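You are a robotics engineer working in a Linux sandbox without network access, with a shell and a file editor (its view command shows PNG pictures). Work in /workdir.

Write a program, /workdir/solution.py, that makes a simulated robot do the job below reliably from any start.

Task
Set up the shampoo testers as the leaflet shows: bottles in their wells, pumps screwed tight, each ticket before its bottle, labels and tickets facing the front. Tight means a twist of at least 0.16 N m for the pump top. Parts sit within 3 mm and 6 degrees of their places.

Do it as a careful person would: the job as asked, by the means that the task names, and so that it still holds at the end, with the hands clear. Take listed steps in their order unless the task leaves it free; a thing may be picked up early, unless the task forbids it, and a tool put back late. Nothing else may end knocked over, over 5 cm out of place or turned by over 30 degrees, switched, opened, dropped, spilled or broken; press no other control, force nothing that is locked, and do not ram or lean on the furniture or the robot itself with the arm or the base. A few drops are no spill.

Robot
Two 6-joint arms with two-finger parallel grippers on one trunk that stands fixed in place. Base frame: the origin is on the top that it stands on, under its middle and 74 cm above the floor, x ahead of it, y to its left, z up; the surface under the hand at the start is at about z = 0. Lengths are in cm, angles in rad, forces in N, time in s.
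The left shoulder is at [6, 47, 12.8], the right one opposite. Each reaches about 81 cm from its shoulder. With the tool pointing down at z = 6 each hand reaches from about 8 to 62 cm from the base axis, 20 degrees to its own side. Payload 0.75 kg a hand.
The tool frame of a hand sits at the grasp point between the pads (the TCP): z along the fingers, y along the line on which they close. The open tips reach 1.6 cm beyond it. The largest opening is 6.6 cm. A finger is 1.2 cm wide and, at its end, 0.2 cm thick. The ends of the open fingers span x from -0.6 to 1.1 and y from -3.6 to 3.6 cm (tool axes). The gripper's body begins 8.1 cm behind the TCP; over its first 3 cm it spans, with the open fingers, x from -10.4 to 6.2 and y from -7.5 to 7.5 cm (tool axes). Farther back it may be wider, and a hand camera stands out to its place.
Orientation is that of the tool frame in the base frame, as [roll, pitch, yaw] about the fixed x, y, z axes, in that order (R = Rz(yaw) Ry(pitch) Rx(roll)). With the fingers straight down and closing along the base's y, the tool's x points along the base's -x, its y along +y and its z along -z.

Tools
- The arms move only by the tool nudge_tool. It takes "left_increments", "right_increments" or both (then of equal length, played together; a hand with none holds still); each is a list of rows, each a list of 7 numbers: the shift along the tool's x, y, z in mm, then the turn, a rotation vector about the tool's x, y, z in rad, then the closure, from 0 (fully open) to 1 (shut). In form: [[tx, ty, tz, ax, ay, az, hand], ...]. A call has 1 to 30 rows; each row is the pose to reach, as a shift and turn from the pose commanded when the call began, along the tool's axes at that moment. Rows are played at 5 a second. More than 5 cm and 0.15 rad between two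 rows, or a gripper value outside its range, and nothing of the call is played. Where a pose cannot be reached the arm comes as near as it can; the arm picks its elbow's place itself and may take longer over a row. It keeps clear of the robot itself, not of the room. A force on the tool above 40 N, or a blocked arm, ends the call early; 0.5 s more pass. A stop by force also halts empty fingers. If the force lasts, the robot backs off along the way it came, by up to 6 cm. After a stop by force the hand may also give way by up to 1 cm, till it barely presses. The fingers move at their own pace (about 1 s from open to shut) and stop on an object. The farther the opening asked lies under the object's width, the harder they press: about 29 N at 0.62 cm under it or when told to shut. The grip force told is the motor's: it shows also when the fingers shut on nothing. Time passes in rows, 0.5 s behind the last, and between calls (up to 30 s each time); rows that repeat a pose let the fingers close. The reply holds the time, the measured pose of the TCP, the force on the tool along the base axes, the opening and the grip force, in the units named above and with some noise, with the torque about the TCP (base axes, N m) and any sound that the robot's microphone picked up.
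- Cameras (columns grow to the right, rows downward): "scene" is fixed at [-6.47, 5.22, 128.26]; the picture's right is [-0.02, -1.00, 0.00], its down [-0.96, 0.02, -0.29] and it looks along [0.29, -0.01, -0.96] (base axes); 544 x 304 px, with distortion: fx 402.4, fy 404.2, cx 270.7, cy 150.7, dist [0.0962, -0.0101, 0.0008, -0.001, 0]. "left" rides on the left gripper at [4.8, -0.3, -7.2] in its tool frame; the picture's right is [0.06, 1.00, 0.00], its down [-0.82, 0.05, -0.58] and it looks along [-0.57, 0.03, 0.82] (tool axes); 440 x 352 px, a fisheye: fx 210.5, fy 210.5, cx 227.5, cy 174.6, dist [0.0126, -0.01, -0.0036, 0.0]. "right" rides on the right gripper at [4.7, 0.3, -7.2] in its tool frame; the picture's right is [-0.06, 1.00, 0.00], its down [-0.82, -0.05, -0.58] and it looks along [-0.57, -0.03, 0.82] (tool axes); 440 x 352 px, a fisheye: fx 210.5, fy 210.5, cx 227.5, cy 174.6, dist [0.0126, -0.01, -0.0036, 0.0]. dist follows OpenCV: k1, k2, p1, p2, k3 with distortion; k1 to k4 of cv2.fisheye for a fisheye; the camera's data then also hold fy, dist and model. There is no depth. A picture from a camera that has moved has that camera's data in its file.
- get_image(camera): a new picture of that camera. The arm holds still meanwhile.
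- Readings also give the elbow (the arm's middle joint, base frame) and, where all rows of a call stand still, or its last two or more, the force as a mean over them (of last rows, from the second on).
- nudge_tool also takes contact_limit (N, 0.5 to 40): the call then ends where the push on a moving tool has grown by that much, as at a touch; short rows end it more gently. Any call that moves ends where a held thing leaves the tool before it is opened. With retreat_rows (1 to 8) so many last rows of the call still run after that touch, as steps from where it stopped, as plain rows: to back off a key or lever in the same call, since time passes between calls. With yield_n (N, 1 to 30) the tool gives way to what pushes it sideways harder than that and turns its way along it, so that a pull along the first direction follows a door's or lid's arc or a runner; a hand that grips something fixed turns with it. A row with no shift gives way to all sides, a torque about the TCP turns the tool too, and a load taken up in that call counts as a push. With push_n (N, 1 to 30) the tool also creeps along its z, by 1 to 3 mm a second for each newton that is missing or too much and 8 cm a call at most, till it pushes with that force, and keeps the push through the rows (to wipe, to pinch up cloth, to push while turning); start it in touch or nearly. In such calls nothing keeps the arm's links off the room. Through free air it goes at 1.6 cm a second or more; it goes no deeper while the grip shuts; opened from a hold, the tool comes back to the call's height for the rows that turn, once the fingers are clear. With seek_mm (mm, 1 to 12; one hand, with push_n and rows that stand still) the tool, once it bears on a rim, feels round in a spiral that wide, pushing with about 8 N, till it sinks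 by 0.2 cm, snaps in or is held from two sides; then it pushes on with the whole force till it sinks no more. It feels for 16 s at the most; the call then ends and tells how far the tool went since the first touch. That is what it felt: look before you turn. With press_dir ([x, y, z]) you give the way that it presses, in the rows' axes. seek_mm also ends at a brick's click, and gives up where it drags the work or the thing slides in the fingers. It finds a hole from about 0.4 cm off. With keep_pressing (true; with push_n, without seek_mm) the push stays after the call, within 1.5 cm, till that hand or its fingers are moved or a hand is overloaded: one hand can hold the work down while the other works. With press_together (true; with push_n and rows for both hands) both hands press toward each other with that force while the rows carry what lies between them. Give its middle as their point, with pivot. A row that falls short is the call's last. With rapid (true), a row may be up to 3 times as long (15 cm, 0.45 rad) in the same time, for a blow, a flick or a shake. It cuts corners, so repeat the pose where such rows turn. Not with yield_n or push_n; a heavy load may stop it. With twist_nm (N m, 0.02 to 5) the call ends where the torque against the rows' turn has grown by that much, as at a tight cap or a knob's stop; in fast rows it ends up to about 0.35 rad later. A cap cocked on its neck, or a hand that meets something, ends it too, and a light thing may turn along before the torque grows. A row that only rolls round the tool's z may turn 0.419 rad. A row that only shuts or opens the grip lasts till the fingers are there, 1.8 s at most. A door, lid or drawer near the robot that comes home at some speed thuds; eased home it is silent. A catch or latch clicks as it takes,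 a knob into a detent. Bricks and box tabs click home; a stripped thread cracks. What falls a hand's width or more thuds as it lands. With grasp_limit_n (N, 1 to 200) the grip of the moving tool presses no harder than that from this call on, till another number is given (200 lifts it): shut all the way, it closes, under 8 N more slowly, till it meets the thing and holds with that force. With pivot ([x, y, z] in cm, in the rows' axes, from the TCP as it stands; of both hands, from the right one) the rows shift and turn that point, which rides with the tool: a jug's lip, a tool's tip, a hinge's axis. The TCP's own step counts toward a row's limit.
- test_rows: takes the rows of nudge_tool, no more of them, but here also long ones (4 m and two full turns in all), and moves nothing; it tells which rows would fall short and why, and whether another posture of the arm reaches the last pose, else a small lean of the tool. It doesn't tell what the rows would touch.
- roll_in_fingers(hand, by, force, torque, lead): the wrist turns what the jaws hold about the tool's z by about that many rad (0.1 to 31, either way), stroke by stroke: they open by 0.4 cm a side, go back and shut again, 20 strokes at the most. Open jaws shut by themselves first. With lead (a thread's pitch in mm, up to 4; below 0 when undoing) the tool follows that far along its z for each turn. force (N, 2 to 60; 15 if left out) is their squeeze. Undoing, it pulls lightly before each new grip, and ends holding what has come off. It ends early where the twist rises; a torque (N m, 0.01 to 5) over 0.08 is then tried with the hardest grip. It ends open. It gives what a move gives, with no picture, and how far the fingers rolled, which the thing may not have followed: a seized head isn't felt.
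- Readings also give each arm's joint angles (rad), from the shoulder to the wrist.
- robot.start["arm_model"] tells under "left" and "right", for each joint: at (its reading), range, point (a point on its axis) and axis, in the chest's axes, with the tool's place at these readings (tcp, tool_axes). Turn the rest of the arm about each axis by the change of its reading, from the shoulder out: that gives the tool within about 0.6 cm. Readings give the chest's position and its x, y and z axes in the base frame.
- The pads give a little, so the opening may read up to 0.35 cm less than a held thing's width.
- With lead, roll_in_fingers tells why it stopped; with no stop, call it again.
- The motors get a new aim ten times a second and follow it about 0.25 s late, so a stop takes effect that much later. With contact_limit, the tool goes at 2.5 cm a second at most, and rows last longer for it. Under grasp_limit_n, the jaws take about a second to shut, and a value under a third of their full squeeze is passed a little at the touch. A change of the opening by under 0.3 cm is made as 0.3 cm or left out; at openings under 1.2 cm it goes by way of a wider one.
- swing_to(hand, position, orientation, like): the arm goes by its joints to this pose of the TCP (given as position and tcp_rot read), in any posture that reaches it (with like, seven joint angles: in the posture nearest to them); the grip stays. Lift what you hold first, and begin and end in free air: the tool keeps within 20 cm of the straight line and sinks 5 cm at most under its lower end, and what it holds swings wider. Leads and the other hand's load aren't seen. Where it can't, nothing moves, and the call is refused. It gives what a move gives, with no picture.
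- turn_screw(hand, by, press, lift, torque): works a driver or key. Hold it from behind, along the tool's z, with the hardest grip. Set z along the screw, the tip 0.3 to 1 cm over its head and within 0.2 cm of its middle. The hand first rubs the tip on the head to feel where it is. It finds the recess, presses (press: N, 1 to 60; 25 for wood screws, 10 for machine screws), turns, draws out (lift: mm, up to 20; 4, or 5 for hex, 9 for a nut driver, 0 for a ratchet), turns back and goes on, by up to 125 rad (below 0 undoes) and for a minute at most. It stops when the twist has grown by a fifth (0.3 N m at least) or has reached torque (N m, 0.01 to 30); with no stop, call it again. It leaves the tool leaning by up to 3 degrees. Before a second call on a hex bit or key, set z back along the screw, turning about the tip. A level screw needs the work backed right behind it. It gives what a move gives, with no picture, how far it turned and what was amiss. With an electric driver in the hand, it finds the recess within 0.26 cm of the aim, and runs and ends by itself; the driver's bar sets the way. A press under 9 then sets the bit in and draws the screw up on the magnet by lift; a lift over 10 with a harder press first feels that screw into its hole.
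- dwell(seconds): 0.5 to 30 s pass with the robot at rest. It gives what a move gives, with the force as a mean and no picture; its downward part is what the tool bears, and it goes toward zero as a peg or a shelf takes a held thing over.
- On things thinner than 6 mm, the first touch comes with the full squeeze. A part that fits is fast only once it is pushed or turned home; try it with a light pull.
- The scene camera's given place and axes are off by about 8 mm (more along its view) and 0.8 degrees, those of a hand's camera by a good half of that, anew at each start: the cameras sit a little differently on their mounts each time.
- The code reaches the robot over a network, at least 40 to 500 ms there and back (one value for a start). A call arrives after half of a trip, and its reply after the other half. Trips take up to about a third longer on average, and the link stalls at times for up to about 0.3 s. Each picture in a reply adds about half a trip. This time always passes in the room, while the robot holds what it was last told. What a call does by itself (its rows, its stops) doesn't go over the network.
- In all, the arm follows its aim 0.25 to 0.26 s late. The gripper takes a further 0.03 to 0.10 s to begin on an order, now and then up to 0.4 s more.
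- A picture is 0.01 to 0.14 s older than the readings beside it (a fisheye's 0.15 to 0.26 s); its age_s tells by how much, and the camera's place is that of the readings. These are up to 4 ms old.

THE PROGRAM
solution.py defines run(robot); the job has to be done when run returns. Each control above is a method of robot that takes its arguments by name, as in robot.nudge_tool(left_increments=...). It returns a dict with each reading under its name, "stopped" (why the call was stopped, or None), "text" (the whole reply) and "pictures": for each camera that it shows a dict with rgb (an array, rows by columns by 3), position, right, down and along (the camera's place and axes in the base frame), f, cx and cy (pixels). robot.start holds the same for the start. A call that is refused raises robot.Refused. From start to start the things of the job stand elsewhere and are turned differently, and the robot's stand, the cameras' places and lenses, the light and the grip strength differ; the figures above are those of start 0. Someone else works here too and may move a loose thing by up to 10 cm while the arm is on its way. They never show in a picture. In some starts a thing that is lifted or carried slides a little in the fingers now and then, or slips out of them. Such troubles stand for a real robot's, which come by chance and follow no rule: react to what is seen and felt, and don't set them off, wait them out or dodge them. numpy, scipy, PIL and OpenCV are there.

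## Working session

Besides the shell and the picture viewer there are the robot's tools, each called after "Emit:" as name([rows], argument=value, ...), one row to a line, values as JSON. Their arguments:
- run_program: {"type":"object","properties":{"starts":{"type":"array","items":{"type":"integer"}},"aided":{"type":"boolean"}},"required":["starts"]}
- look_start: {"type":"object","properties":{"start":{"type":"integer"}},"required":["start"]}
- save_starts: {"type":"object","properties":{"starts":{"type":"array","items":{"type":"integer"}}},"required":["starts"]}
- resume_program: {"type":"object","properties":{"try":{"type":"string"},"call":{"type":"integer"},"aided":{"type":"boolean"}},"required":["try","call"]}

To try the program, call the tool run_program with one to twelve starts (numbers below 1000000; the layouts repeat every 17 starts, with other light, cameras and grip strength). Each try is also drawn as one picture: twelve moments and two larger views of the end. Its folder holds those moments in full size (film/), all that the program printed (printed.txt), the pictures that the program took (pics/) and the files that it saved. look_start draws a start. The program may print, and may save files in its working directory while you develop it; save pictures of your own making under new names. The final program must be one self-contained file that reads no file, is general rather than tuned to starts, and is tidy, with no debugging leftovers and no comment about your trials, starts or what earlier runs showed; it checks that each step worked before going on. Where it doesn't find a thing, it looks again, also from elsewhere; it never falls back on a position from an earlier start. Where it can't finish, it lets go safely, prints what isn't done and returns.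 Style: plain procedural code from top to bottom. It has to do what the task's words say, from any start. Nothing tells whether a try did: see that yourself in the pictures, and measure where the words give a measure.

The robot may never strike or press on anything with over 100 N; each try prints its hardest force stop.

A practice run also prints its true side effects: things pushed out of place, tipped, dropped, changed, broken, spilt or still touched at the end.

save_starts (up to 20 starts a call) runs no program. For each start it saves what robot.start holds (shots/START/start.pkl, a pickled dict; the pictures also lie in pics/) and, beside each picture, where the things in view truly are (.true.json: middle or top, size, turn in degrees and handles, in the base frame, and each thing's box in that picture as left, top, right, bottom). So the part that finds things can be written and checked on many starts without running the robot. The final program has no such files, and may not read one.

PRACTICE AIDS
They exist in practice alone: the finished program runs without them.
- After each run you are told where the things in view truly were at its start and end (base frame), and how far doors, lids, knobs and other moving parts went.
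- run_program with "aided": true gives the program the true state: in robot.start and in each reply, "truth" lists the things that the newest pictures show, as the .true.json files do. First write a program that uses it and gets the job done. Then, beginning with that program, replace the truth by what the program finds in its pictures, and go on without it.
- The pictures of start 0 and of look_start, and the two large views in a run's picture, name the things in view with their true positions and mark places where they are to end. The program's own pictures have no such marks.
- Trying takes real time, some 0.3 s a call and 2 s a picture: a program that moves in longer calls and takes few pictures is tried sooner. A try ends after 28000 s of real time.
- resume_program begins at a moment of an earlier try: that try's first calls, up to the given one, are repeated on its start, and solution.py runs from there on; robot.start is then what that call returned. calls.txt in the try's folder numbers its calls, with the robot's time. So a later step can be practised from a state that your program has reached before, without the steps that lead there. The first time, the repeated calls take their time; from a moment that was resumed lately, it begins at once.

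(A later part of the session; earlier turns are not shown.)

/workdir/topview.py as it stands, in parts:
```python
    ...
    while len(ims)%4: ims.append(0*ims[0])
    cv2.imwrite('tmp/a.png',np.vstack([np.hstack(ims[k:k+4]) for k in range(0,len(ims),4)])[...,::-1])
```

```bash
cd /workdir && cat src/k_look.py src/m_screw.py
```

```text
# ---------------------------------------------------------------- looking about

SURVEY = {'left': [(18, 38), (16, 12), (34, 6), (50, 16), (46, 36), (33, 24)],
          'right': [(14, -26), (16, -4), (36, 4), (50, -4), (50, -27), (32, -20)]}
SURVEY_ROLLS = [-2.2, -.6, 1.2, 2.4, .4, -1.4]
FIXTURES = ['stand', 'rest', 'holder', 'leaflet']
COLOURED = [hue + part for part in (' bottle', ' ticket') for hue in HUES]


def unseen_room(height):
    """Boxes that keep the arms above whatever has not been found yet."""
    return [(shift(60), np.array([42., 120, height]), 0), (shift(30), np.array([60., 34, height]), 0),
            (shift(80), np.array([28., 120, 28]), 0)]


def snapshot(robot, camera):
    note(robot.dwell(seconds=.5))
    return make_view(robot.get_image(camera=camera)['pictures'][camera], camera)


def slack_of(name):
    """How far a thing may have moved unnoticed."""
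    parent = nodes[name]['parent']
    if parent in MIRROR:
        A, across = adjoint(inv(nodes[name]['T'])), .1 if 'ticket' in name else 1
        return A @ spread((.6, .12 * across, .8), (2.5 * across, 9, 2.5 * across)) @ A.T
    if parent:
        return spread((.4, .1, .3), (3, 12, 2)) if 'ticket' in name else spread(.2, 5)
    return loose_on_top(name, 1.2, 12) + (spread(.2, (4, 4, 25)) if 'pump' in name else 0)


def look(robot, side, names, least=.5):
    """Takes a picture, learns from the stand and these things, and tells which of them showed."""
    view = snapshot(robot, side)
    if 'stand' not in names and shown(view, 'stand', place('stand')) > 60:
        track(view, 'stand', .65)
    view['found'] = [name for name in names if track(view, name, least, slack_of(name))['good']]
    return view


def viewpoints(side, target, distance, flattest, other_parked=True):
    """Free poses of the hand from which its camera has the target in view."""
    random, found = belief['random'], []
    room, mount = obstacles(side, (), other_parked), nodes[side + ' camera']['T'][:3, 3]
    for _ in range(500):
        slant = rad(flattest) * np.sqrt(random.uniform())
        R = (rz(random.uniform(-np.pi, np.pi)) @ ry(np.pi - slant)
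             @ rz(random.uniform(-np.pi, np.pi)) @ ry(rad(14)))
        T = pose(R, target - R @ (mount + distance * np.array([-.24, 0, .97])))
        q = inverse(side, T)
        if (joint_room(q) > .1 and q[0] < 1.75 and abs(q[3]) < 1.4
                and clearance(side, q, FULL_OPENING, room) > 2.5):
            found.append(T)
    return found


def eye_at(side, T):
    return (T @ nodes[side + ' camera']['T'])[:3, 3]


def drawback(eye, points, names):
    """How poorly these points of the parts show: hidden by other things, or a ticket edge-on."""
    hidden = np.any([blocked(eye, points, *other) for other in surroundings(names)], 0).mean()
    return hidden + sum(2 * max(.7 - facing(eye, place(name)), 0) for name in names if 'ticket' in name)


def watch_ticket(robot, side, name):
    """Brings the free hand to where it sees the face of the held ticket. Tells whether it did."""
    corners = apply(place(name), [[x, 0, z] for x in (-3, 3) for z in (-2, 2)])
    options = [(drawback(eye_at(side, T), corners, [name]) + distance / 40, T) for distance in (19, 23, 28)
               for T in viewpoints(side, corners.mean(0), distance, 65, False)]
    return any(go_to(robot, side, T, speed=4)
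               for cost, T in sorted(options, key=lambda option: option[0])[:6] if cost < 1.6)


def survey(robot):
    """Views of the whole top, from high above and with the wrists turned in many ways."""
    views = []
    for side in MIRROR:
        for (x, y), roll in zip(SURVEY[side], SURVEY_ROLLS):
            poses = sorted(viewpoints(side, np.array([x, y, 0]), 34, 40), key=lambda T: (
                abs(inverse(side, T)[[3, 5]] - [0, roll]) @ [.5, 1]))
            if any(travel(robot, side, T, speed=4) for T in poses[:4]):
                views.append(snapshot(robot, side))
        park(robot, side)
    return views + [snapshot(robot, 'scene')]


def look_from_elsewhere(robot, target, earlier, names=(), distance=21):
    """A view of the target from a side that the earlier views have not covered, or None."""
    covered = [unit(view['pose'][:3, 3] - target) for view in earlier
               if norm(view['pose'][:3, 3] - target) < 1.7 * distance
               and sample(view['mask'], pixels(view, target[None]), cv2.INTER_NEAREST)[0]]
    options = []
    for side in MIRROR:
        far_off = apart(place(side), PARKED[side])[0] < 4
        for T in viewpoints(side, target, distance, 55):
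            eye = eye_at(side, T)
            novelty = min([norm(unit(eye - target) - way) for way in covered] + [.8])
            effort = .02 * norm(inverse(side, T) - true_joints(side)) + .15 * far_off
            options.append((effort - novelty + drawback(eye, target[None], names), side, T))
    for _, side, T in sorted(options, key=lambda option: option[0])[:8]:
        if travel(robot, side, T, speed=4):
            return look(robot, side, names)


def views_round(robot, target, count, distance):
    views = []
    for _ in range(count):
        views += filter(None, [look_from_elsewhere(robot, target, views, distance=distance)])
    return views


def views_under_holder(robot):
    return [view for y in (-5, 5) if is_known('holder')
            for view in views_round(robot, apply(place('holder'), [0, y, 2]), 2, 28)]


def look_closely(robot, name, views):
    """Adds a new view of a part to the views. Tells whether the part showed in it."""
    middle = apply(place(name), [0, 0, {'bottle': 6, 'ticket': 3.5, 'pump': 1}[family(name)]])
    view = look_from_elsewhere(robot, middle, views, [name])
    views += filter(None, [view])
    return bool(view and view['found'])


def study(robot, name, views):
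    """Looks at a part from new sides until its front is known. Tells whether it is really there."""
    seen = missed = 0
    while seen < 7 and missed < 3:
        found = look_closely(robot, name, views)
        seen, missed = seen + found, missed + (not found)
        if (seen >= 2 and find_nozzle(views, name, seen >= 4) if 'pump' in name
                else seen and find_label(views, name)):
            return True
    return False


def find(views, name, area=WORK_AREA):
    """Searches for a thing in the poses that it usually has. Tells whether it is known now."""
    if name == 'stand':
        find_stand(views)
    elif name in FIXTURES:
        find_fixture(views, name, area)
    elif 'bottle' in name:
        find_bottle(views, name.split()[0], area)
    elif 'ticket' in name and is_known('rest'):
        find_ticket(views, name.split()[0])
    elif 'pump' in name:
        find_pumps(views, [name] + [pump for pump in PUMPS if pump not in nodes and pump != name], area)
    return is_known(name)


def confirm(robot, name, views, finders, area=WORK_AREA):
    """Tries the finders in turn, until the part is seen from close by where one of them has it."""
    for finder in finders:
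        if not is_known(name):
            finder(views, name, area)
        if is_known(name) and study(robot, name, views):
            return True
        forget(name)
    return False


def explore(robot):
    """Finds all the things and reads the leaflet. Returns the hues from left to right, or None."""
    views, order = [], None
    for _ in range(3):
        fresh = survey(robot)
        views += fresh
        if is_known('stand'):
            learn_from(fresh, 'stand')
        if is_known('stand') or find(views, 'stand'):
            missing = [name for name in FIXTURES + COLOURED if not (is_known(name) or find(views, name))]
            order = is_known('leaflet') and read_leaflet(views)
            if order and not missing:
                break
    if not order:
        return None
    views += views_under_holder(robot)
    find(views, PUMPS[0])
    map_clutter(views)
    for name in COLOURED + PUMPS:
        confirm(robot, name, views, [find, find])
    return order


def lose(name):
    """Gives up the belief in a part's pose; it is only kept as the place to search round."""
    nodes[name].update(last=place(name), kind=None)


def recheck_fixtures(views):
    """Searches anew for any of the larger things that the views do not show in its place."""
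    for name in filter(is_known, FIXTURES[:3]):
        T = place(name)
        fit = match(views, name, T, spread(.15, .5), surroundings([name]))
        if fit['amount'] > 150 and fit['quality'] < (.2 if name == 'holder' else .4):
            forget(name)
            if not find(views, name):
                add_node(name, T, loose_on_top(T, .5, 2), None, name)
            elif name != 'stand' and apart(T, place(name))[1] > np.pi / 2:
                turn_node(name, np.pi, name)


def note_support(name):
    """Notes what a newly found part stands in, if anything."""
    T = place(name)
    supports = [hue + ' bottle' for hue in HUES] if 'pump' in name else ['stand', 'rest']
    for support in filter(is_known, supports):
        if T[2, 2] > .95 and gaps(np.array([[*T[:3, 3], 0]]), room_of(boxes_of([support])))[0] < .5:
            attach(name, support, spread(.05, .5))


def locate(robot, name):
    """Makes sure that a part's pose is known, searching for it anew if it was lost."""
    if is_known(name):
        return True
    clutter, last = belief['clutter'], nodes.get(name, {}).get('last')
    for attempt in range(3):
        belief['clutter'] = clutter + unseen_room(14.5)[:2]
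        if last is None or attempt:
            views, area = survey(robot), WORK_AREA
            learn_from(views, 'stand')
            views += views_under_holder(robot) if 'pump' in name else []
        else:
            middle = np.r_[last[:2, 3], 3]
            views, area = views_round(robot, middle, 5, 31), WORK_AREA & area_round(middle, 20)
        belief['clutter'] = clutter
        recheck_fixtures(views)
        if views and confirm(robot, name, views, [find_fallen, find], area):
            note_support(name)
            belief['clutter'] = [box for box in clutter if norm((box[0] - place(name))[:2, 3]) > 4]
            return True
    return False


# ---------------------------------------------------------------- screwing the pumps on
# The fingers take the collar from above, with the nozzle between them. Turns count clockwise.

SEATED, THREAD = 9.8, 4 * np.pi
COLLAR_GRIP, OVER_NOZZLE = 2.1, 3.8
ROLL_RANGE, LONGEST_ROLL, BENT_ELBOW = 2.65, 3.3, .56
BINDING, TIGHT = .13, .22


def over_pump(side, pump, height, roll):
    """The tool on the pump's axis with this roll of the wrist; it leans if it has to."""
    point = place(pump)[:3, 3] + [0, 0, COLLAR_GRIP + height]
    axis = unit(np.cross([0, 0, 1], SHOULDER[side] - point))
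    for lean in rad(np.arange(0, 18, .25)):
        q = joints_for(side, pose(turn(lean * axis) @ DOWN, point))
        if q[2] > BENT_ELBOW:
            break
    q[5] = MIRROR[side] * roll
    return forward(side, q) @ nodes[side]['T']


def roll_of(side):
    return MIRROR[side] * true_joints(side)[5]


def grip_roll(side, pump):
    """The roll that has the nozzle between the fingers and leaves the most room to turn."""
    x, y = (inv(over_pump(side, pump, 0, 0)) @ place(pump))[:2, 1]
    return max((np.arctan2(y, x) + ROLL_RANGE + .15) % np.pi - .15, 0) - ROLL_RANGE


def turn_pump(pump, angle):
    turn_node(pump, -angle, 'pump')
    bottle = nodes[pump]['parent']
    belief['screwed'][bottle] = belief['screwed'].get(bottle, 0) + angle


def see_nozzle(robot, side, pump):
    """From straight above, the nozzle shows white on the dark stand. Tells whether it did."""
    poses = sorted(viewpoints(side, apply(place(pump), [0, 0, 3]), 18, 6),
                   key=lambda T: norm(inverse(side, T) - true_joints(side)))
    if not any(travel(robot, side, T) for T in poses[:4]):
        return False
    nodes[pump]['kind'] = 'pump axis'
    view = look(robot, side, [nodes[pump]['parent'], pump], .45)
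    angles = rad(np.arange(-180, 180, 3))
    nozzle = apply(front_face(0), patch_of((-.25, .25), 3.1, (1.9, 2.6)))
    rays = np.array([apply(place(pump) @ pose(rz(-a)), nozzle) for a in angles])
    white = sample(view['image'].min(2), pixels(view, rays)).mean(1)
    best = angles[white.argmax()]
    elsewhere = white[abs(wrap(angles - best)) > .5].max()
    belief['nz'] = (white.max(), elsewhere, np.degrees(best))
    seen = len(view['found']) == 2 and white.max() > 1.3 * elsewhere
    turn_pump(pump, best * seen)
    return seen


def grip_collar(robot, side, pump):
    """Tells whether the fingers have come down round the pump and hold its collar."""
    roll = grip_roll(side, pump)
    if not travel(robot, side, over_pump(side, pump, OVER_NOZZLE, roll)):
        return False
    look(robot, side, [nodes[pump]['parent'], pump], .45)
    if all(reach(robot, side, over_pump(side, pump, height, roll), tolerance)
           for height, tolerance in ((OVER_NOZZLE - .6, .4), (0, .18))):
        reply = set_opening(robot, side, 0, grasp_limit_n=200)
        if abs(reply[side + '_opening'] - 2 * COLLAR_RADIUS) < .35:
            return True
    leave_collar(robot, side, pump)
    return False


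def leave_collar(robot, side, pump):
    relax(robot, side)
    set_opening(robot, side, FULL_OPENING)
    loosen(pump, spread((.05, .05, .2), 1))
    loosen(nodes[pump]['parent'], spread((.1, .1, FIXED), (.5, .5, 3)))
    slide(robot, side, over_pump(side, pump, OVER_NOZZLE, roll_of(side)))


def roll_hand(robot, side, angle, speed, twist):
    """Turns the hand about its own axis, bearing down a little. Tells whether the twist rose."""
    T = forward(side, true_joints(side))
    path = [inverse(side, shift(z=-.1 * a) @ T @ pose(rz(a))) for a in np.linspace(0, angle, 12)]
    return bool(play(robot, side, path, speed, driven=0, twist_nm=twist)['stopped'])


def centre_pump(robot, side, pump):
    """A gripped pump that stands cocked on the neck is brought over its middle and down."""
    bottle = nodes[pump]['parent']
    miss = apply(place(bottle), [0, 0, SEATED]) - place(pump)[:3, 3]
    if norm(miss[:2]) > .3 and miss[2] < -.3:
        slide(robot, side, shift(*miss[:2], .1) @ place(side), .5)
        slide(robot, side, shift(z=miss[2] - .3) @ place(side), .5)
        feel_in(robot, side)
        T = flat_pose(0, 0, yaw_of(nodes[pump]['T']), SEATED + .15)
        add_node(pump, T, SEAT_PLAY['pump'], bottle, 'pump')


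def screw(robot, side, pump):
    """One stroke: briskly till the thread binds, then slowly. Tells whether it ended tight."""
    start = roll_of(side)
    tight = (roll_hand(robot, side, min(ROLL_RANGE - .2 - start, LONGEST_ROLL), 4.2, BINDING)
             and roll_hand(robot, side, np.clip(ROLL_RANGE - roll_of(side), 0, 1.2), 1.5, TIGHT)
             and belief['screwed'][nodes[pump]['parent']] + roll_of(side) - start > THREAD - 1.5)
    turn_pump(pump, roll_of(side) - start)
    return tight


def square_up(robot, side, pump):
    """Screwing turns the bottle in its well; it is turned back by the pump, which takes no force."""
    bottle = nodes[pump]['parent']
    for _ in range(3):
        loosen(bottle, spread((.05, .05, FIXED), (.5, .5, 3)))
        look(robot, side, [bottle], .45)
        askew = yaw_of(nodes[bottle]['T'])
        if abs(askew) < rad(1.2):
            break
        roll_hand(robot, side, np.clip(askew, -.12, .12), .8, BINDING)
        turn_node(bottle, -np.clip(askew, -.12, .12), bottle)


def tighten(robot, pump):
    """Screws a seated pump tight and leaves its bottle square. Tells whether both are so."""
    side = min(MIRROR, key=lambda s: norm(SHOULDER[s] - place(pump)[:3, 3]))
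    bottle, misses = nodes[pump]['parent'], 0
    set_opening(robot, side, FULL_OPENING)
    for _ in range(14):
        if not see_nozzle(robot, side, pump):
            misses += 1
            if misses == 3:
                break
        elif bottle in belief['tight'] and abs(yaw_of(nodes[bottle]['T'])) < rad(3):
            return True
        elif grip_collar(robot, side, pump):
            centre_pump(robot, side, pump)
            if bottle in belief['tight'] or screw(robot, side, pump):
                belief['tight'].add(bottle)
                square_up(robot, side, pump)
            leave_collar(robot, side, pump)
    lose(pump)
    return False
```

```bash
cd /workdir && ls runs/049_start104/pics | grep png | tr '\n' ' ' | fold -w 200 | tail -22; awk '{printf "%s:%s:%s ", $1,$2,substr($4,1,3)}' runs/049_start104/calls.txt | fold -w 200 | sed -n '45,80p'
```

```text
000_left.png 000_right.png 000_scene.png 009_left.png 013_left.png 017_left.png 021_left.png 025_left.png 029_left.png 035_right.png 039_right.png 043_right.png 047_right.png 051_right.png 055_right.p
ng 059_scene.png 063_right.png 067_right.png 070_right.png 074_right.png 079_left.png 083_left.png 086_left.png 090_left.png 093_left.png 097_left.png 100_left.png 1011_right.png 1014_right.png 1017_r
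ight.png 1021_left.png 1026_left.png 1029_left.png 1033_left.png 1037_left.png 1040_left.png 1044_left.png 1048_right.png 104_left.png 1051_right.png 1055_left.png 1058_left.png 1061_left.png 1064_lef
t.png 1067_left.png 1071_left.png 1074_left.png 1078_right.png 107_left.png 1081_right.png 1084_right.png 1087_right.png 1090_right.png 1093_right.png 1096_scene.png 1099_right.png 1102_right.png 1105
_right.png 1108_right.png 1112_left.png 1115_left.png 1118_left.png 111_left.png 1121_left.png 1124_left.png 1127_left.png 1131_right.png 1134_right.png 1137_right.png 1140_right.png 1144_right.png 11
47_right.png 114_left.png 1150_scene.png 1153_right.png 1156_right.png 1159_right.png 1162_right.png 1165_right.png 1168_right.png 1171_right.png 1174_right.png 1177_right.png 1180_right.png 1183_righ
t.png 1188_left.png 118_left.png 1191_left.png 1194_left.png 1199_left.png 1203_left.png 1206_left.png 1209_left.png 1213_right.png 1216_right.png 121_left.png 1220_left.png 1223_left.png 1226_left.pn
g 1229_left.png 1232_left.png 1235_left.png 1238_left.png 1242_right.png 1245_right.png 1249_right.png 1252_right.png 1255_right.png 1258_right.png 125_left.png 1261_scene.png 1264_right.png 1267_righ
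t.png 1270_right.png 1273_right.png 1276_right.png 1279_right.png 1282_right.png 1285_right.png 1289_left.png 128_left.png 1292_left.png 1295_left.png 1298_left.png 1301_left.png 1304_left.png 1308_ri
ght.png 1312_right.png 1315_right.png 1318_right.png 1321_right.png 1324_right.png 1327_scene.png 1330_right.png 1333_right.png 1336_right.png 1339_right.png 133_left.png 1342_right.png 1345_right.png
 1348_right.png 1352_left.png 1355_left.png 1358_left.png 136_left.png 141_right.png 146_left.png 150_right.png 154_right.png 157_right.png 162_left.png 166_left.png 169_left.png 176_right.png 180_rig
ht.png 185_right.png 195_right.png 200_left.png 203_left.png 206_left.png 209_left.png 213_left.png 216_left.png 220_right.png 224_right.png 227_right.png 230_right.png 233_right.png 237_right.png 240
_scene.png 244_left.png 247_left.png 250_left.png 253_left.png 257_left.png 260_left.png 263_left.png 266_left.png 270_left.png 273_left.png 276_left.png 279_left.png 282_left.png 285_left.png 289_lef
t.png 292_left.png 295_left.png 298_left.png 301_left.png 304_left.png 309_right.png 312_right.png 315_right.png 318_right.png 321_right.png 325_right.png 328_scene.png 331_left.png 335_left.png 339_l
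eft.png 346_left.png 349_left.png 355_left.png 367_left.png 371_left.png 374_left.png 380_left.png 383_left.png 391_left.png 401_left.png 405_left.png 408_left.png 413_left.png 417_left.png 426_left.p
ng 439_left.png 444_right.png 449_right.png 456_right.png 460_right.png 465_right.png 471_right.png 476_right.png 490_right.png 495_left.png 498_left.png 511_left.png 515_left.png 525_left.png 529_lef
t.png 542_left.png 546_left.png 558_left.png 562_left.png 572_left.png 575_left.png 581_left.png 587_left.png 593_left.png 598_left.png 603_left.png 608_left.png 613_left.png 617_left.png 625_left.png
 630_left.png 633_left.png 643_left.png 647_left.png 658_left.png 662_left.png 672_left.png 676_left.png 688_left.png 691_left.png 697_left.png 702_right.png 706_right.png 712_right.png 715_right.png 
723_right.png 730_right.png 733_right.png 741_right.png 745_right.png 749_right.png 764_right.png 768_right.png 782_right.png 786_right.png 801_right.png 806_right.png 817_right.png 821_right.png 838_
right.png 842_right.png 858_right.png 862_right.png 874_right.png 878_right.png 894_right.png 898_right.png 913_right.png 917_right.png 932_right.png 937_right.png 951_right.png 955_right.png 970_righ
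t.png 974_right.png 994_right.png 998_right.png .8:nud 623:1601.4:nud 624:1603.1:nud 625:1610.1:nud 626:1611.2:swi 627:1613.1:nud 628:1614.3:swi 629:1615.7:dwe 630:1616.2:get 631:1619.6:nud 632:1621.1:dwe 633:1621.5:get 634:1623.7:nud 635:1625.5:nu
d 636:1627.9:nud 637:1630.5:nud 638:1632.0:dwe 639:1632.4:get 640:1638.0:nud 641:1643.7:nud 642:1649.0:nud 643:1650.5:dwe 644:1650.9:get 645:1653.6:nud 646:1655.2:nud 647:1656.6:dwe 648:1657.0:get 649
:1659.7:nud 650:1661.2:nud 651:1663.2:nud 652:1665.3:nud 653:1666.7:dwe 654:1667.2:get 655:1674.8:nud 656:1676.2:dwe 657:1676.8:get 658:1679.9:nud 659:1681.5:nud 660:1683.2:nud 661:1684.7:nud 662:1686
.2:nud 663:1687.6:dwe 664:1688.1:get 665:1690.3:nud 666:1691.8:nud 667:1693.4:nud 668:1694.9:nud 669:1698.6:nud 670:1700.1:dwe 671:1700.5:get 672:1703.5:nud 673:1705.0:dwe 674:1705.4:get 675:1707.6:nu
d 676:1710.6:nud 677:1712.8:nud 678:1714.3:nud 679:1715.8:nud 680:1718.5:nud 681:1720.0:dwe 682:1720.4:get 683:1722.5:nud 684:1729.5:nud 685:1730.9:dwe 686:1731.4:get 687:1738.9:nud 688:1741.1:nud 689
:1742.5:dwe 690:1743.0:get 691:1745.2:nud 692:1747.8:nud 693:1749.3:nud 694:1750.9:nud 695:1752.4:nud 696:1753.9:nud 697:1755.8:nud 698:1764.1:nud 699:1765.7:nud 700:1767.6:nud 701:1769.9:nud 702:1772
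.4:nud 703:1773.9:dwe 704:1774.2:get 705:1781.6:nud 706:1784.2:nud 707:1785.6:dwe 708:1786.0:get 709:1788.0:nud 710:1790.4:nud 711:1791.9:nud 712:1793.6:nud 713:1795.1:nud 714:1796.7:nud 715:1798.6:nu
d 716:1805.9:nud 717:1807.7:nud 718:1810.4:nud 719:1812.8:nud 720:1815.4:nud 721:1816.9:dwe 722:1817.4:get 723:1824.8:nud 724:1826.9:nud 725:1828.3:dwe 726:1828.7:get 727:1830.5:nud 728:1833.1:nud 729
:1834.6:nud 730:1836.2:nud 731:1837.8:nud 732:1839.4:nud 733:1840.9:nud 734:1842.6:nud 735:1850.3:nud 736:1852.0:nud 737:1853.7:nud 738:1855.9:nud 739:1858.3:nud 740:1859.8:dwe 741:1860.2:get 742:1867
.5:nud 743:1869.9:nud 744:1871.4:dwe 745:1871.8:get 746:1873.8:nud 747:1876.1:nud 748:1877.8:nud 749:1879.8:nud 750:1886.5:nud 751:1888.0:nud 752:1889.7:nud 753:1892.1:nud 754:1894.5:nud 755:1895.9:dw
e 756:1896.4:get 757:1903.8:nud 758:1905.8:nud 759:1907.3:dwe 760:1907.7:get 761:1910.2:nud 762:1912.8:nud 763:1914.4:nud 764:1916.0:nud 765:1917.5:nud 766:1919.1:nud 767:1920.6:nud 768:1922.4:nud 769
:1928.0:nud 770:1929.2:swi 771:1936.2:nud 772:1937.7:nud 773:1939.5:nud 774:1941.9:nud 775:1944.3:nud 776:1945.8:dwe 777:1946.2:get 778:1953.4:nud 779:1956.2:nud 780:1957.6:dwe 781:1958.0:get 782:1960
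.2:nud 783:1962.7:nud 784:1964.3:nud 785:1965.8:nud 786:1967.4:nud 787:1969.0:nud 788:1970.5:nud 789:1972.4:nud 790:1979.4:nud 791:1980.9:nud 792:1983.5:nud 793:1985.8:nud 794:1988.3:nud 795:1989.8:dw
e 796:1990.2:get 797:1997.6:nud 798:1999.9:nud 799:2001.2:dwe 800:2001.6:get 801:2004.1:nud 802:2006.8:nud 803:2008.3:nud 804:2009.8:nud 805:2011.5:nud 806:2020.9:nud 807:2022.4:nud 808:2024.5:nud 809
:2026.9:nud 810:2029.3:nud 811:2030.7:dwe 812:2031.1:get 813:2038.7:nud 814:2040.7:nud 815:2042.2:dwe 816:2042.6:get 817:2044.7:nud 818:2047.4:nud 819:2049.0:nud 820:2050.6:nud 821:2052.2:nud 822:2053
.8:nud 823:2055.3:nud 824:2057.0:nud 825:2065.6:nud 826:2067.1:nud 827:2069.4:nud 828:2071.7:nud 829:2074.2:nud 830:2075.8:dwe 831:2076.2:get 832:2083.7:nud 833:2086.3:nud 834:2087.7:dwe 835:2088.1:ge
t 836:2090.6:nud 837:2093.1:nud 838:2094.8:nud 839:2096.3:nud 840:2097.9:nud 841:2099.4:nud 842:2101.0:nud 843:2102.9:nud 844:2112.2:nud 845:2113.8:nud 846:2116.1:nud 847:2118.4:nud 848:2120.9:nud 849
:2122.3:dwe 850:2122.7:get 851:2130.2:nud 852:2132.6:nud 853:2134.1:dwe 854:2134.4:get 855:2136.8:nud 856:2139.3:nud 857:2140.9:nud 858:2142.4:nud 859:2143.9:nud 860:2145.4:nud 861:2146.9:nud 862:2148
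.9:nud 863:2157.2:nud 864:2158.6:nud 865:2160.8:nud 866:2163.1:nud 867:2165.5:nud 868:2167.0:dwe 869:2167.5:get 870:2174.9:nud 871:2177.7:nud 872:2179.1:dwe 873:2179.5:get 874:2181.9:nud 875:2184.5:nu
d 876:2186.0:nud 877:2187.5:nud 878:2189.4:nud 879:2196.5:nud 880:2197.7:swi 881:2205.5:nud 882:2207.1:nud 883:2208.9:nud 884:2211.2:nud 885:2213.6:nud 886:2215.0:dwe 887:2215.4:get 888:2222.8:nud 889
:2225.7:nud 890:2227.2:dwe 891:2227.6:get 892:2229.9:nud 893:2232.2:nud 894:2233.8:nud 895:2235.3:nud 896:2236.8:nud 897:2238.6:nud 898:2246.1:nud 899:2247.2:swi 900:2254.5:nud 901:2256.2:nud 902:2258
.7:nud 903:2261.0:nud 904:2263.5:nud 905:2264.8:dwe 906:2265.3:get 907:2272.8:nud 908:2275.1:nud 909:2276.5:dwe 910:2276.9:get 911:2279.5:nud 912:2281.0:nud 913:2283.6:nud 914:2285.1:nud 915:2286.6:nu
d 916:2288.1:nud 917:2290.0:nud 918:2292.0:nud 919:2294.3:nud 920:2295.8:nud 921:2313.8:nud 922:2314.9:swi 923:2323.1:nud 924:2324.6:nud 925:2327.3:nud 926:2329.8:nud 927:2332.2:nud 928:2333.7:dwe 929
:2334.1:get 930:2341.6:nud 931:2344.1:nud 932:2345.6:dwe 933:2346.1:get 934:2348.5:nud 935:2351.0:nud 936:2352.6:nud 937:2354.4:nud 938:2361.2:nud 939:2362.3:swi 940:2370.6:nud 941:2372.1:nud 942:2375
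.0:nud 943:2377.5:nud 944:2381.7:nud 945:2383.1:dwe 946:2383.6:get 947:2386.6:nud 948:2388.0:dwe 949:2388.4:get 950:2391.4:nud 951:2392.8:dwe 952:2393.3:get 953:2399.2:nud 954:2404.3:nud 955:2405.7:dw
e 956:2406.2:get 957:2413.8:nud 958:2416.7:nud 959:2418.1:dwe 960:2418.7:get 961:2421.8:nud 962:2423.2:dwe 963:2423.6:get 964:2425.1:nud 965:2429.3:nud 966:2430.8:dwe 967:2431.2:get 968:2432.8:nud 969
:2435.6:nud 970:2437.0:dwe 971:2437.4:get 972:2440.2:nud 973:2441.6:dwe 974:2442.1:get 975:2449.5:nud 976:2450.7:nud 977:2452.1:dwe 978:2452.5:get 979:2457.8:nud 980:2461.9:nud 981:2463.4:dwe 982:2463
.8:get 983:2469.3:nud 984:2470.8:dwe 985:2471.4:get 986:2477.7:nud 987:2482.5:nud 988:2484.0:dwe 989:2484.6:get 990:2518.7:nud 991:2520.2:dwe 992:2520.6:get 993:2524.7:nud 994:2526.1:dwe 995:2526.6:ge
t 996:2531.8:nud 997:2533.2:dwe 998:2533.7:get 999:2538.3:nud 1000:2539.8:dwe 1001:2540.3:get 1002:2545.0:nud 1003:2546.5:dwe 1004:2546.9:get 1005:2552.6:nud 1006:2553.9:dwe 1007:2554.3:get 1008:2559.
7:nud 1009:2566.8:nud 1010:2568.3:dwe 1011:2568.8:get 1012:2573.3:nud 1013:2574.7:dwe 1014:2575.1:get 1015:2580.4:nud 1016:2581.8:dwe 1017:2582.3:get 1018:2586.4:nud 1019:2587.9:dwe 1020:2588.3:get 10
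21:2593.4:nud 1022:2594.9:dwe 1023:2595.4:get 1024:2599.9:nud 1025:2601.2:dwe 1026:2601.7:get 1027:2606.7:nud 1028:2608.1:dwe 1029:2608.5:get 1030:2612.5:nud 1031:2613.9:dwe 1032:2614.4:get 1033:2619.
0:nud 1034:2620.6:dwe 1035:2620.9:get 1036:2623.8:nud 1037:2625.2:dwe 1038:2625.6:get 1039:2629.5:nud 1040:2630.9:dwe 1041:2631.3:get 1042:2666.7:nud 1043:2672.8:nud 1044:2674.3:dwe 1045:2674.8:get 10
46:2678.6:nud 1047:2680.1:dwe 1048:2680.6:get 1049:2686.1:nud 1050:2687.5:dwe 1051:2688.0:get 1052:2692.6:nud 1053:2694.1:dwe 1054:2694.5:get 1055:2699.8:nud 1056:2701.3:dwe 1057:2701.8:get 1058:2707.
3:nud 1059:2708.7:dwe 1060:2709.1:get 1061:2714.4:nud 1062:2721.6:nud 1063:2723.1:dwe 1064:2723.4:get 1065:2727.9:nud 1066:2729.3:dwe 1067:2729.8:get 1068:2735.0:nud 1069:2736.6:dwe 1070:2737.1:get 10
71:2742.0:nud 1072:2743.4:dwe 1073:2744.0:get 1074:2748.9:nud 1075:2750.3:dwe 1076:2750.7:get 1077:2756.4:nud 1078:2757.8:dwe 1079:2758.3:get 1080:2763.9:nud 1081:2765.3:dwe 1082:2765.7:get 1083:2769.
5:nud 1084:2771.0:dwe 1085:2771.4:get 1086:2775.8:nud 1087:2777.3:dwe 1088:2777.7:get 1089:2780.7:nud 1090:2782.2:dwe 1091:2782.5:get 1092:2787.6:nud 1093:2789.0:dwe 1094:2789.4:get 1095:2824.2:nud 10
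```

```bash
cd /workdir && cat > sheet.py <<'E'
"""sheet.py RUN from to [cols] [scale] [step]: contact sheet of a run's pics -> tmp/a.png"""
import sys,glob,os,cv2,numpy as np
run,a,b=sys.argv[1],int(sys.argv[2]),int(sys.argv[3]); cols=int(sys.argv[4]) if len(sys.argv)>4 else 6; sc=float(sys.argv[5]) if len(sys.argv)>5 else .6; step=int(sys.argv[6]) if len(sys.argv)>6 else 1
crop=eval(sys.argv[7]) if len(sys.argv)>7 else (0,0,440,352)
fs=sorted((int(os.path.basename(f).split('_')[0]),f) for f in glob.glob(f'runs/{run}/pics/*.png'))
ims=[]
for n,f in [x for x in fs if a<=x[0]<=b][::step]:
    im=cv2.resize(cv2.imread(f),(440,352))[crop[1]:crop[3],crop[0]:crop[2]]; im=cv2.resize(im,None,fx=sc,fy=sc,interpolation=cv2.INTER_AREA if sc<1 else cv2.INTER_CUBIC); cv2.putText(im,os.path.basename(f)[:-4],(2,12),0,.45,(0,255,255),1); ims.append(im)
while len(ims)%cols: ims.append(ims[0]*0)
cv2.imwrite('tmp/a.png',np.vstack([np.hstack(ims[i:i+cols]) for i in range(0,len(ims),cols)]))
E
python sheet.py 049_start104 700 1020 7 0.85 1 "(90,40,350,300)"; cat runs/049_start104/pics/764_right.json
```

```text
{"position": [39.52, -0.06, 32.44], "right": [0.9944, -0.0856, 0.0627], "down": [-0.1034, -0.9153, 0.3893], "along": [0.0241, -0.3936, -0.9189], "f": 210.5, "cx": 227.5, "cy": 174.6, "fy": 210.5, "dist": [0.0126, -0.01, -0.0036, 0.0], "model": "fisheye", "age_s": 0.226}
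```

View /workdir/tmp/a.png

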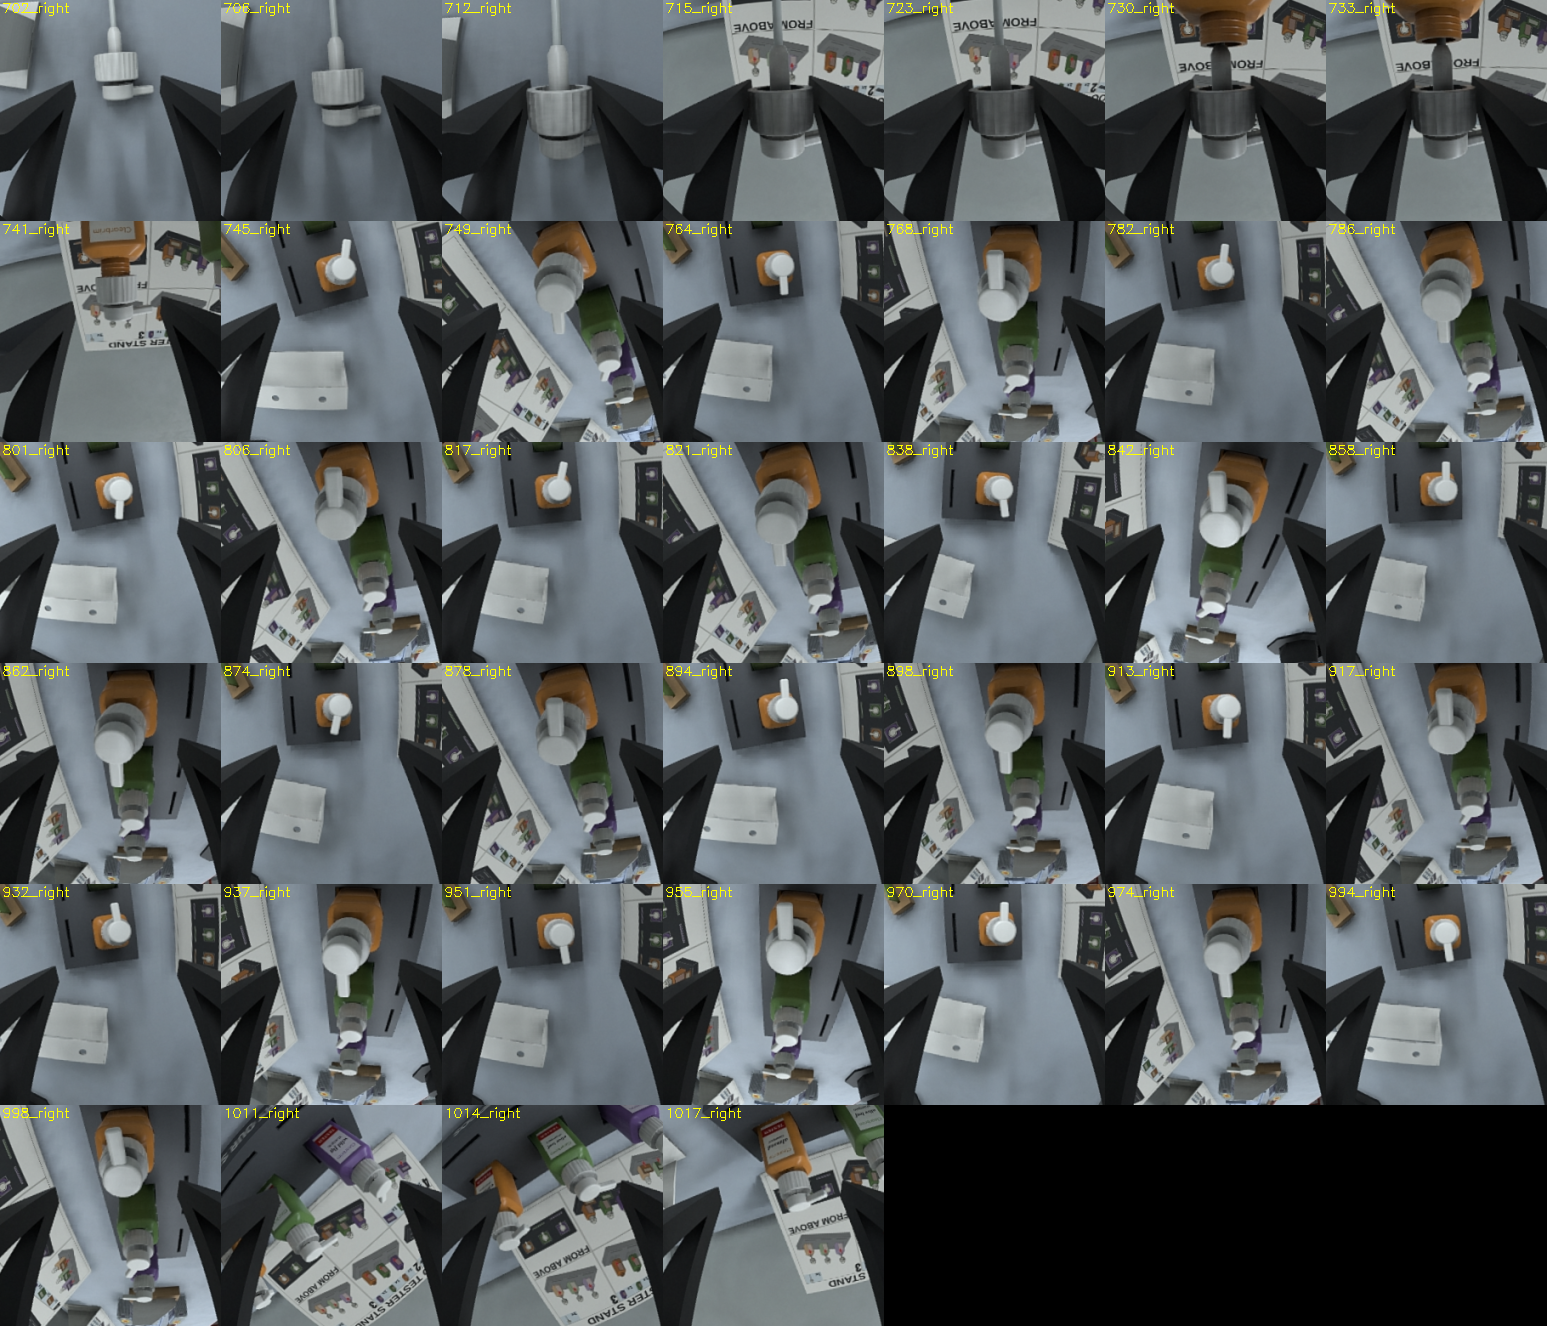

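```bash
cd /workdir && cat src/j_things.py; cat tmp/sol_full.py; cat rl.sh anom.sh
```

```text
# ---------------------------------------------------------------- the things of the job

LEVEL = np.eye(4)
LYING_PUMP = pose(ry(np.pi / 2), (0, 0, COLLAR_RADIUS))
LYING_BOTTLE = pose(ry(np.pi / 2), (0, 0, 2.21))
LYING_TICKET = pose(rx(np.pi / 2), (0, 0, .15))
LEAFLET_BOTTLES = [(-3.1, 21.7), (.3, 21), (3.7, 20.2)]
PUMPS = ['pump 1', 'pump 2', 'pump 3']
WORK_AREA = (GRID[..., 0] > 2) & (GRID[..., 0] < 64) & (GRID[..., 1] < 54)


def is_known(name):
    return name in nodes and nodes[name]['kind'] is not None


def learn_from(views, name):
    """Tracks a thing through earlier views, the fullest first, to refine it and the cameras."""
    now, kind, good = belief['reply'], nodes[name]['kind'], 0
    for view in sorted(views, key=lambda v: -shown(v, kind, place(name))):
        take_readings(view['reply'])
        good += track(view, name, .6)['good']
    for view in views:
        take_readings(view['reply'])
        view['pose'] = place(view['camera'] + ' camera')
    take_readings(now)
    return good


def best_fit(views, kind, guesses, covariance_of):
    fits = [match(views, kind, T, covariance_of(T), surroundings()) for T in guesses]
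    return max((fit for fit in fits if fit['amount'] > 15), key=lambda fit: fit['quality'],
               default=dict(quality=0))


def find_stand(views):
    """The stand comes first: it tells how the cameras really sit."""
    for T in by_colour(views, 'stand', 'dark', turned(LEVEL, 5, 180), [STAND_TOP - .1], 1,
                       GRID[..., 0] > 14):
        fullest, scores = sorted(views, key=lambda view: -shown(view, 'stand', T))[:4], []
        for X in turned(LEVEL, 180):
            add_node('stand', T @ X, loose_on_top(T, 2, 4), None, 'stand')
            scores.append(np.mean([
                match([view], 'stand', T @ X, uncertainty('stand', view['camera'] + ' camera'))['quality']
                for view in fullest]))
        add_node('stand', T @ pose(rz(np.pi * np.argmax(scores))), loose_on_top(T, 2, 4), None, 'stand')
        if max(scores) < .65 or learn_from(views, 'stand') < 2:
            forget('stand')


def find_fixture(views, name, area=WORK_AREA):
    if name == 'leaflet':
        guesses = by_edges(views, name, [flat_pose(60, 8, rad(yaw)) for yaw in range(-110, -69, 4)],
                           (14, 30), 4, 1)
    else:
        colour, heights = {'rest': ('wood', [1, 2]), 'holder': ('white', [.3, 9.6])}[name]
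        guesses = by_colour(views, name, colour, turned(LEVEL, 5, 180), heights, 3, area)
    fit = best_fit(views, name, guesses, lambda T: loose_on_top(T, 1, 4))
    if fit['quality'] > .37:
        add_node(name, fit['T'], loose_on_top(fit['T'], .3, 1), None, name)


def read_leaflet(views):
    """The hues from left to right, as seen from the stand's front; None if they are unclear."""
    face = place('leaflet') @ LEAFLET_FACE @ inv(front_face(0))
    seen = [{hue: face_colour(views, hue, face, patch_of((x - .5, x + .8), 0, (z - 1, z + 1.4)), ())[0]
             for hue in HUES} for x, z in LEAFLET_BOTTLES]
    scores = {order: sum(colours[hue] for colours, hue in zip(seen, order))
              for order in permutations(HUES)}
    first, second = sorted(scores, key=scores.get, reverse=True)[:2]
    belief['lf'] = scores[first], scores[second]
    if scores[first] > .5 and scores[first] > scores[second] + .15:
        return first


def find_bottle(views, hue, area=WORK_AREA):
    body = hue + ' body'
    guesses = (by_colour(views, body, hue, turned(LEVEL, 15, 90), [2, 5, 8], 2, area)
               + by_colour(views, body, hue, turned(LYING_BOTTLE, 10), [1, 3], 2, area))
    fit = best_fit(views, body, guesses, lambda T: loose_on_top(T, .8, 12))
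    if fit['quality'] > .5:
        add_node(hue + ' bottle', fit['T'], loose_on_top(fit['T'], .25, 3), None, body)


def find_ticket(views, hue):
    """A ticket in the rest is too thin to match from afar, but its hue tells the slot."""
    face = patch_of((-2.7, 2.7), -.16, (2.1, 4.9))
    colours = [max(face_colour(views, hue, T @ X, face, surroundings())[0] for X in turned(LEVEL, 180))
               for T in rest_slots()]
    belief['tc'] = colours
    if max(colours) > .15:
        add_node(hue + ' ticket', inv(place('rest')) @ rest_slots()[np.argmax(colours)],
                 spread((.25, .12, .05), (3, .5, 1.5)), 'rest', hue + ' card')


def find_pumps(views, names, area=WORK_AREA):
    """Pumps are white: on the top they show by their colour, on the holder by their edges."""
    guesses = by_colour(views, 'pump axis', 'white', turned(LYING_PUMP, 10), [1.5], 9 * len(names),
                        area, surroundings())
    if is_known('holder'):
        H = place('holder')
        guesses += by_edges(views, 'pump axis', [shift(*H[:2, 3], .4) @ T for T in turned(LYING_PUMP, 15)],
                            abs(H[:2, :2]) @ [5, 12], 8)
    fits = [match(views, 'pump axis', T, spread(.5, (7, 7, FIXED)), surroundings()) for T in guesses]
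    names = list(names)
    for fit in sorted(fits, key=lambda fit: -fit['quality'] * min(fit['amount'] / 100, 1)):
        collar = apply(fit['T'], [0, 0, .9])
        free = gaps(np.array([[*collar, 0]]), room_of(boxes_of(things()))).min() > 1
        if names and free and fit['quality'] > .45 and 1 < collar[2] < 4:
            add_node(names.pop(0), fit['T'], spread(.3, (3, 3, FIXED)), None, 'pump axis')
            belief.setdefault('pq', []).append(fit['quality'])


def find_fallen(views, name, area):
    """Searches for a part in any pose and at any height, wherever its colour shows."""
    hue, part = name.split()[0], family(name)
    kind, colour, size, bulk = {'bottle': (hue + ' body', hue, 4.5, 4.5),
                                'ticket': (hue + ' card', hue, 4, 2.6),
                                'pump': ('pump axis', 'white', 3, 1.4)}[part]
    similar = {'pump': ('pump', 'holder'), 'almond': ('almond', 'rest')}.get(hue, (hue,))
    known = [thing for thing in surroundings() if thing[0].split()[0] in (*similar, 'leaflet')]
    room = room_of(boxes_of(things()) + [(shift(z=-50), np.array([99., 99, 50]), 0)])
    tilts = range(0, {'ticket': 91, 'bottle': 121, 'pump': 181}[part], 30)
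    tilted = [pose(rx(rad(tilt)) @ ry(roll)) @ shift(z=-bulk)
              for tilt, roll in product(tilts, (0, np.pi / 2) if part == 'ticket' else [0])]
    A, last = adjoint(shift(z=bulk)), nodes.get(name, {}).get('last')
    wide = A @ spread(.7, 11) @ A.T
    fits = [] if last is None else [match(views, kind, last, wide, surroundings(), 0, 6)]
    for middle in blobs(views, colour, size, 3, area, known):
        guesses = [shift(*middle) @ T for X in tilted for T in turned(X, 30)]
        guesses = [T for T in guesses if gaps(filling(name, T), room).min() > -2.5]
        near = sorted(views, key=lambda view: -sum(shown(view, kind, T) for T in guesses[::9]))[:4]
        fits += [match(near, kind, T, wide, surroundings()) for T in guesses]
    fits = [match(views, kind, fit['T'], spread(.2, 3), surroundings())
            for fit in sorted(fits, key=lambda fit: -fit['merit'])[:6] if fit['merit'] > 0]
    fit = max(fits, key=lambda fit: fit['merit'], default=dict(quality=0))
    belief['ff'] = fit['quality']
    if fit['quality'] > .45:
        add_node(name, fit['T'], spread(.25, 3), None, kind)


def turn_node(name, angle, kind):
    """Turns a thing's own frame about its z, once its front is known."""
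    node, F = nodes[name], np.eye(len(belief['P']))
    F[node['slot'], node['slot']] = adjoint(pose(rz(-angle)))
    belief['P'] = F @ belief['P'] @ F.T
    node.update(T=node['T'] @ pose(rz(angle)), kind=kind)


def find_label(views, name):
    """The label is on the side that least shows the thing's hue. Tells whether that is clear."""
    hue, plain = name.split()[0], []
    sides, label = ((4, patch_of((-1, 1), -2.22, (4.6, 7.8))) if 'bottle' in name
                    else (2, patch_of((-2, 2), -.16, (2.8, 4.2))))
    for X in turned(LEVEL, 360 / sides):
        colour, weight = face_colour(views, hue, place(name) @ X, label, surroundings([name]))
        plain.append((colour * weight + .06) / (weight + .15))
    first, second = sorted(plain)[:2]
    belief['plain'] = plain
    if second - first > .27 and first < .42:
        turn_node(name, np.argmin(plain) * 2 * np.pi / sides, name)
        return True
    return False


def find_nozzle(views, name, settle_for_best):
    """Tries the pump's nozzle all round its axis. Tells whether one way was clear, or taken."""
    rolls, T = rad(np.arange(0, 360, 15)), place(name)
    fits = [match(views, 'nozzle', T @ pose(rz(roll)), spread(.06, (.5, .5, 6)),
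                  surroundings([name]) + [('pump axis', T)], .6) for roll in rolls]
    on_its_tip = abs((T[2, 0] * np.sin(rolls) - T[2, 1] * np.cos(rolls)) + .33) < .2
    scores = .1 * on_its_tip + [fit['quality'] * fit['amount'] / (fit['amount'] + 8) for fit in fits]
    best = scores.argmax()
    rival = scores[abs(wrap(rolls - rolls[best])) > .7].max()
    belief['nz'] = (scores[best], rival)
    if settle_for_best or scores[best] > max(.5, rival + .12):
        turn_node(name, yaw_of(inv(T) @ fits[best].get('T', T)), 'pump')
        loosen(name, spread(FIXED, (FIXED, FIXED, 6)))
        return True
    return False


def map_clutter(views):
    """Whatever else stands on the top counts as a box as high as a bottle."""
    known = surroundings()
    odd = votes(views, [unexplained(view, known) for view in views], 'odd', 1) > .6
    cells = np.c_[GRID.reshape(-1, 2), np.tile([1.5, 0], (odd.size, 1))]
    odd &= (gaps(cells, room_of(boxes_of(things()) + ROBOT_BOXES)) > 3).reshape(odd.shape)
    odd &= (GRID[..., 0] > 4) & ~area_round(SHOULDER['left'], 19) & ~area_round(SHOULDER['right'], 19)
    odd = cv2.morphologyEx(np.uint8(odd), cv2.MORPH_OPEN, np.ones((5, 5), np.uint8))
    belief['clutter'] = []
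    for outline in cv2.findContours(odd, cv2.RETR_EXTERNAL, cv2.CHAIN_APPROX_NONE)[0]:
        corners = GRID[outline[:, 0, 1], outline[:, 0, 0]]
        low, high = corners.min(0), corners.max(0)
        belief['clutter'].append((shift(*(low + high) / 2), np.r_[(high - low) / 2 + .5, 11.5], 0))
import sys; sys.path.insert(0,'/workdir')
import harness, lib
def run(robot):
    harness.main(robot, lib.run)
#!/bin/bash
# rl.sh RUN from to [all]
if [ -n "$4" ]; then F='settles'; else F='look#'; fi
grep -v '^$' runs/$1/printed.txt | awk -v a=$2 -v b=$3 '$1>=a && $1<=b' | grep -v "$F" | sed -E 's/^ *([0-9]+) +[0-9]+ /\1/' | cut -c1-${W:-160}
#!/bin/bash
# anom.sh RUNPREFIX : oddities of each start
for d in runs/$1_start*; do echo "== ${d#runs/} $(grep -c 'dip ' $d/printed.txt) dips, moves $(grep -c ' pick_up [a-z]* [a-z0-9]* <' $d/printed.txt), $(grep -o 'VERDICT [A-Z]*' $d/printed.txt)"
grep -E 'False|lose|-> None|STOP|TEXT|failed|let_go|feel_in|put_aside|find_fallen|Traceback|Error|Not done|~([1-9]|0\.[7-9])' $d/printed.txt | grep -v ' roll ' | sed -E 's/^ *([0-9]+) +[0-9]+ +/\1 /; s/ est\[.*//' | cut -c1-${W:-130} | head -${N:-14}; done
```

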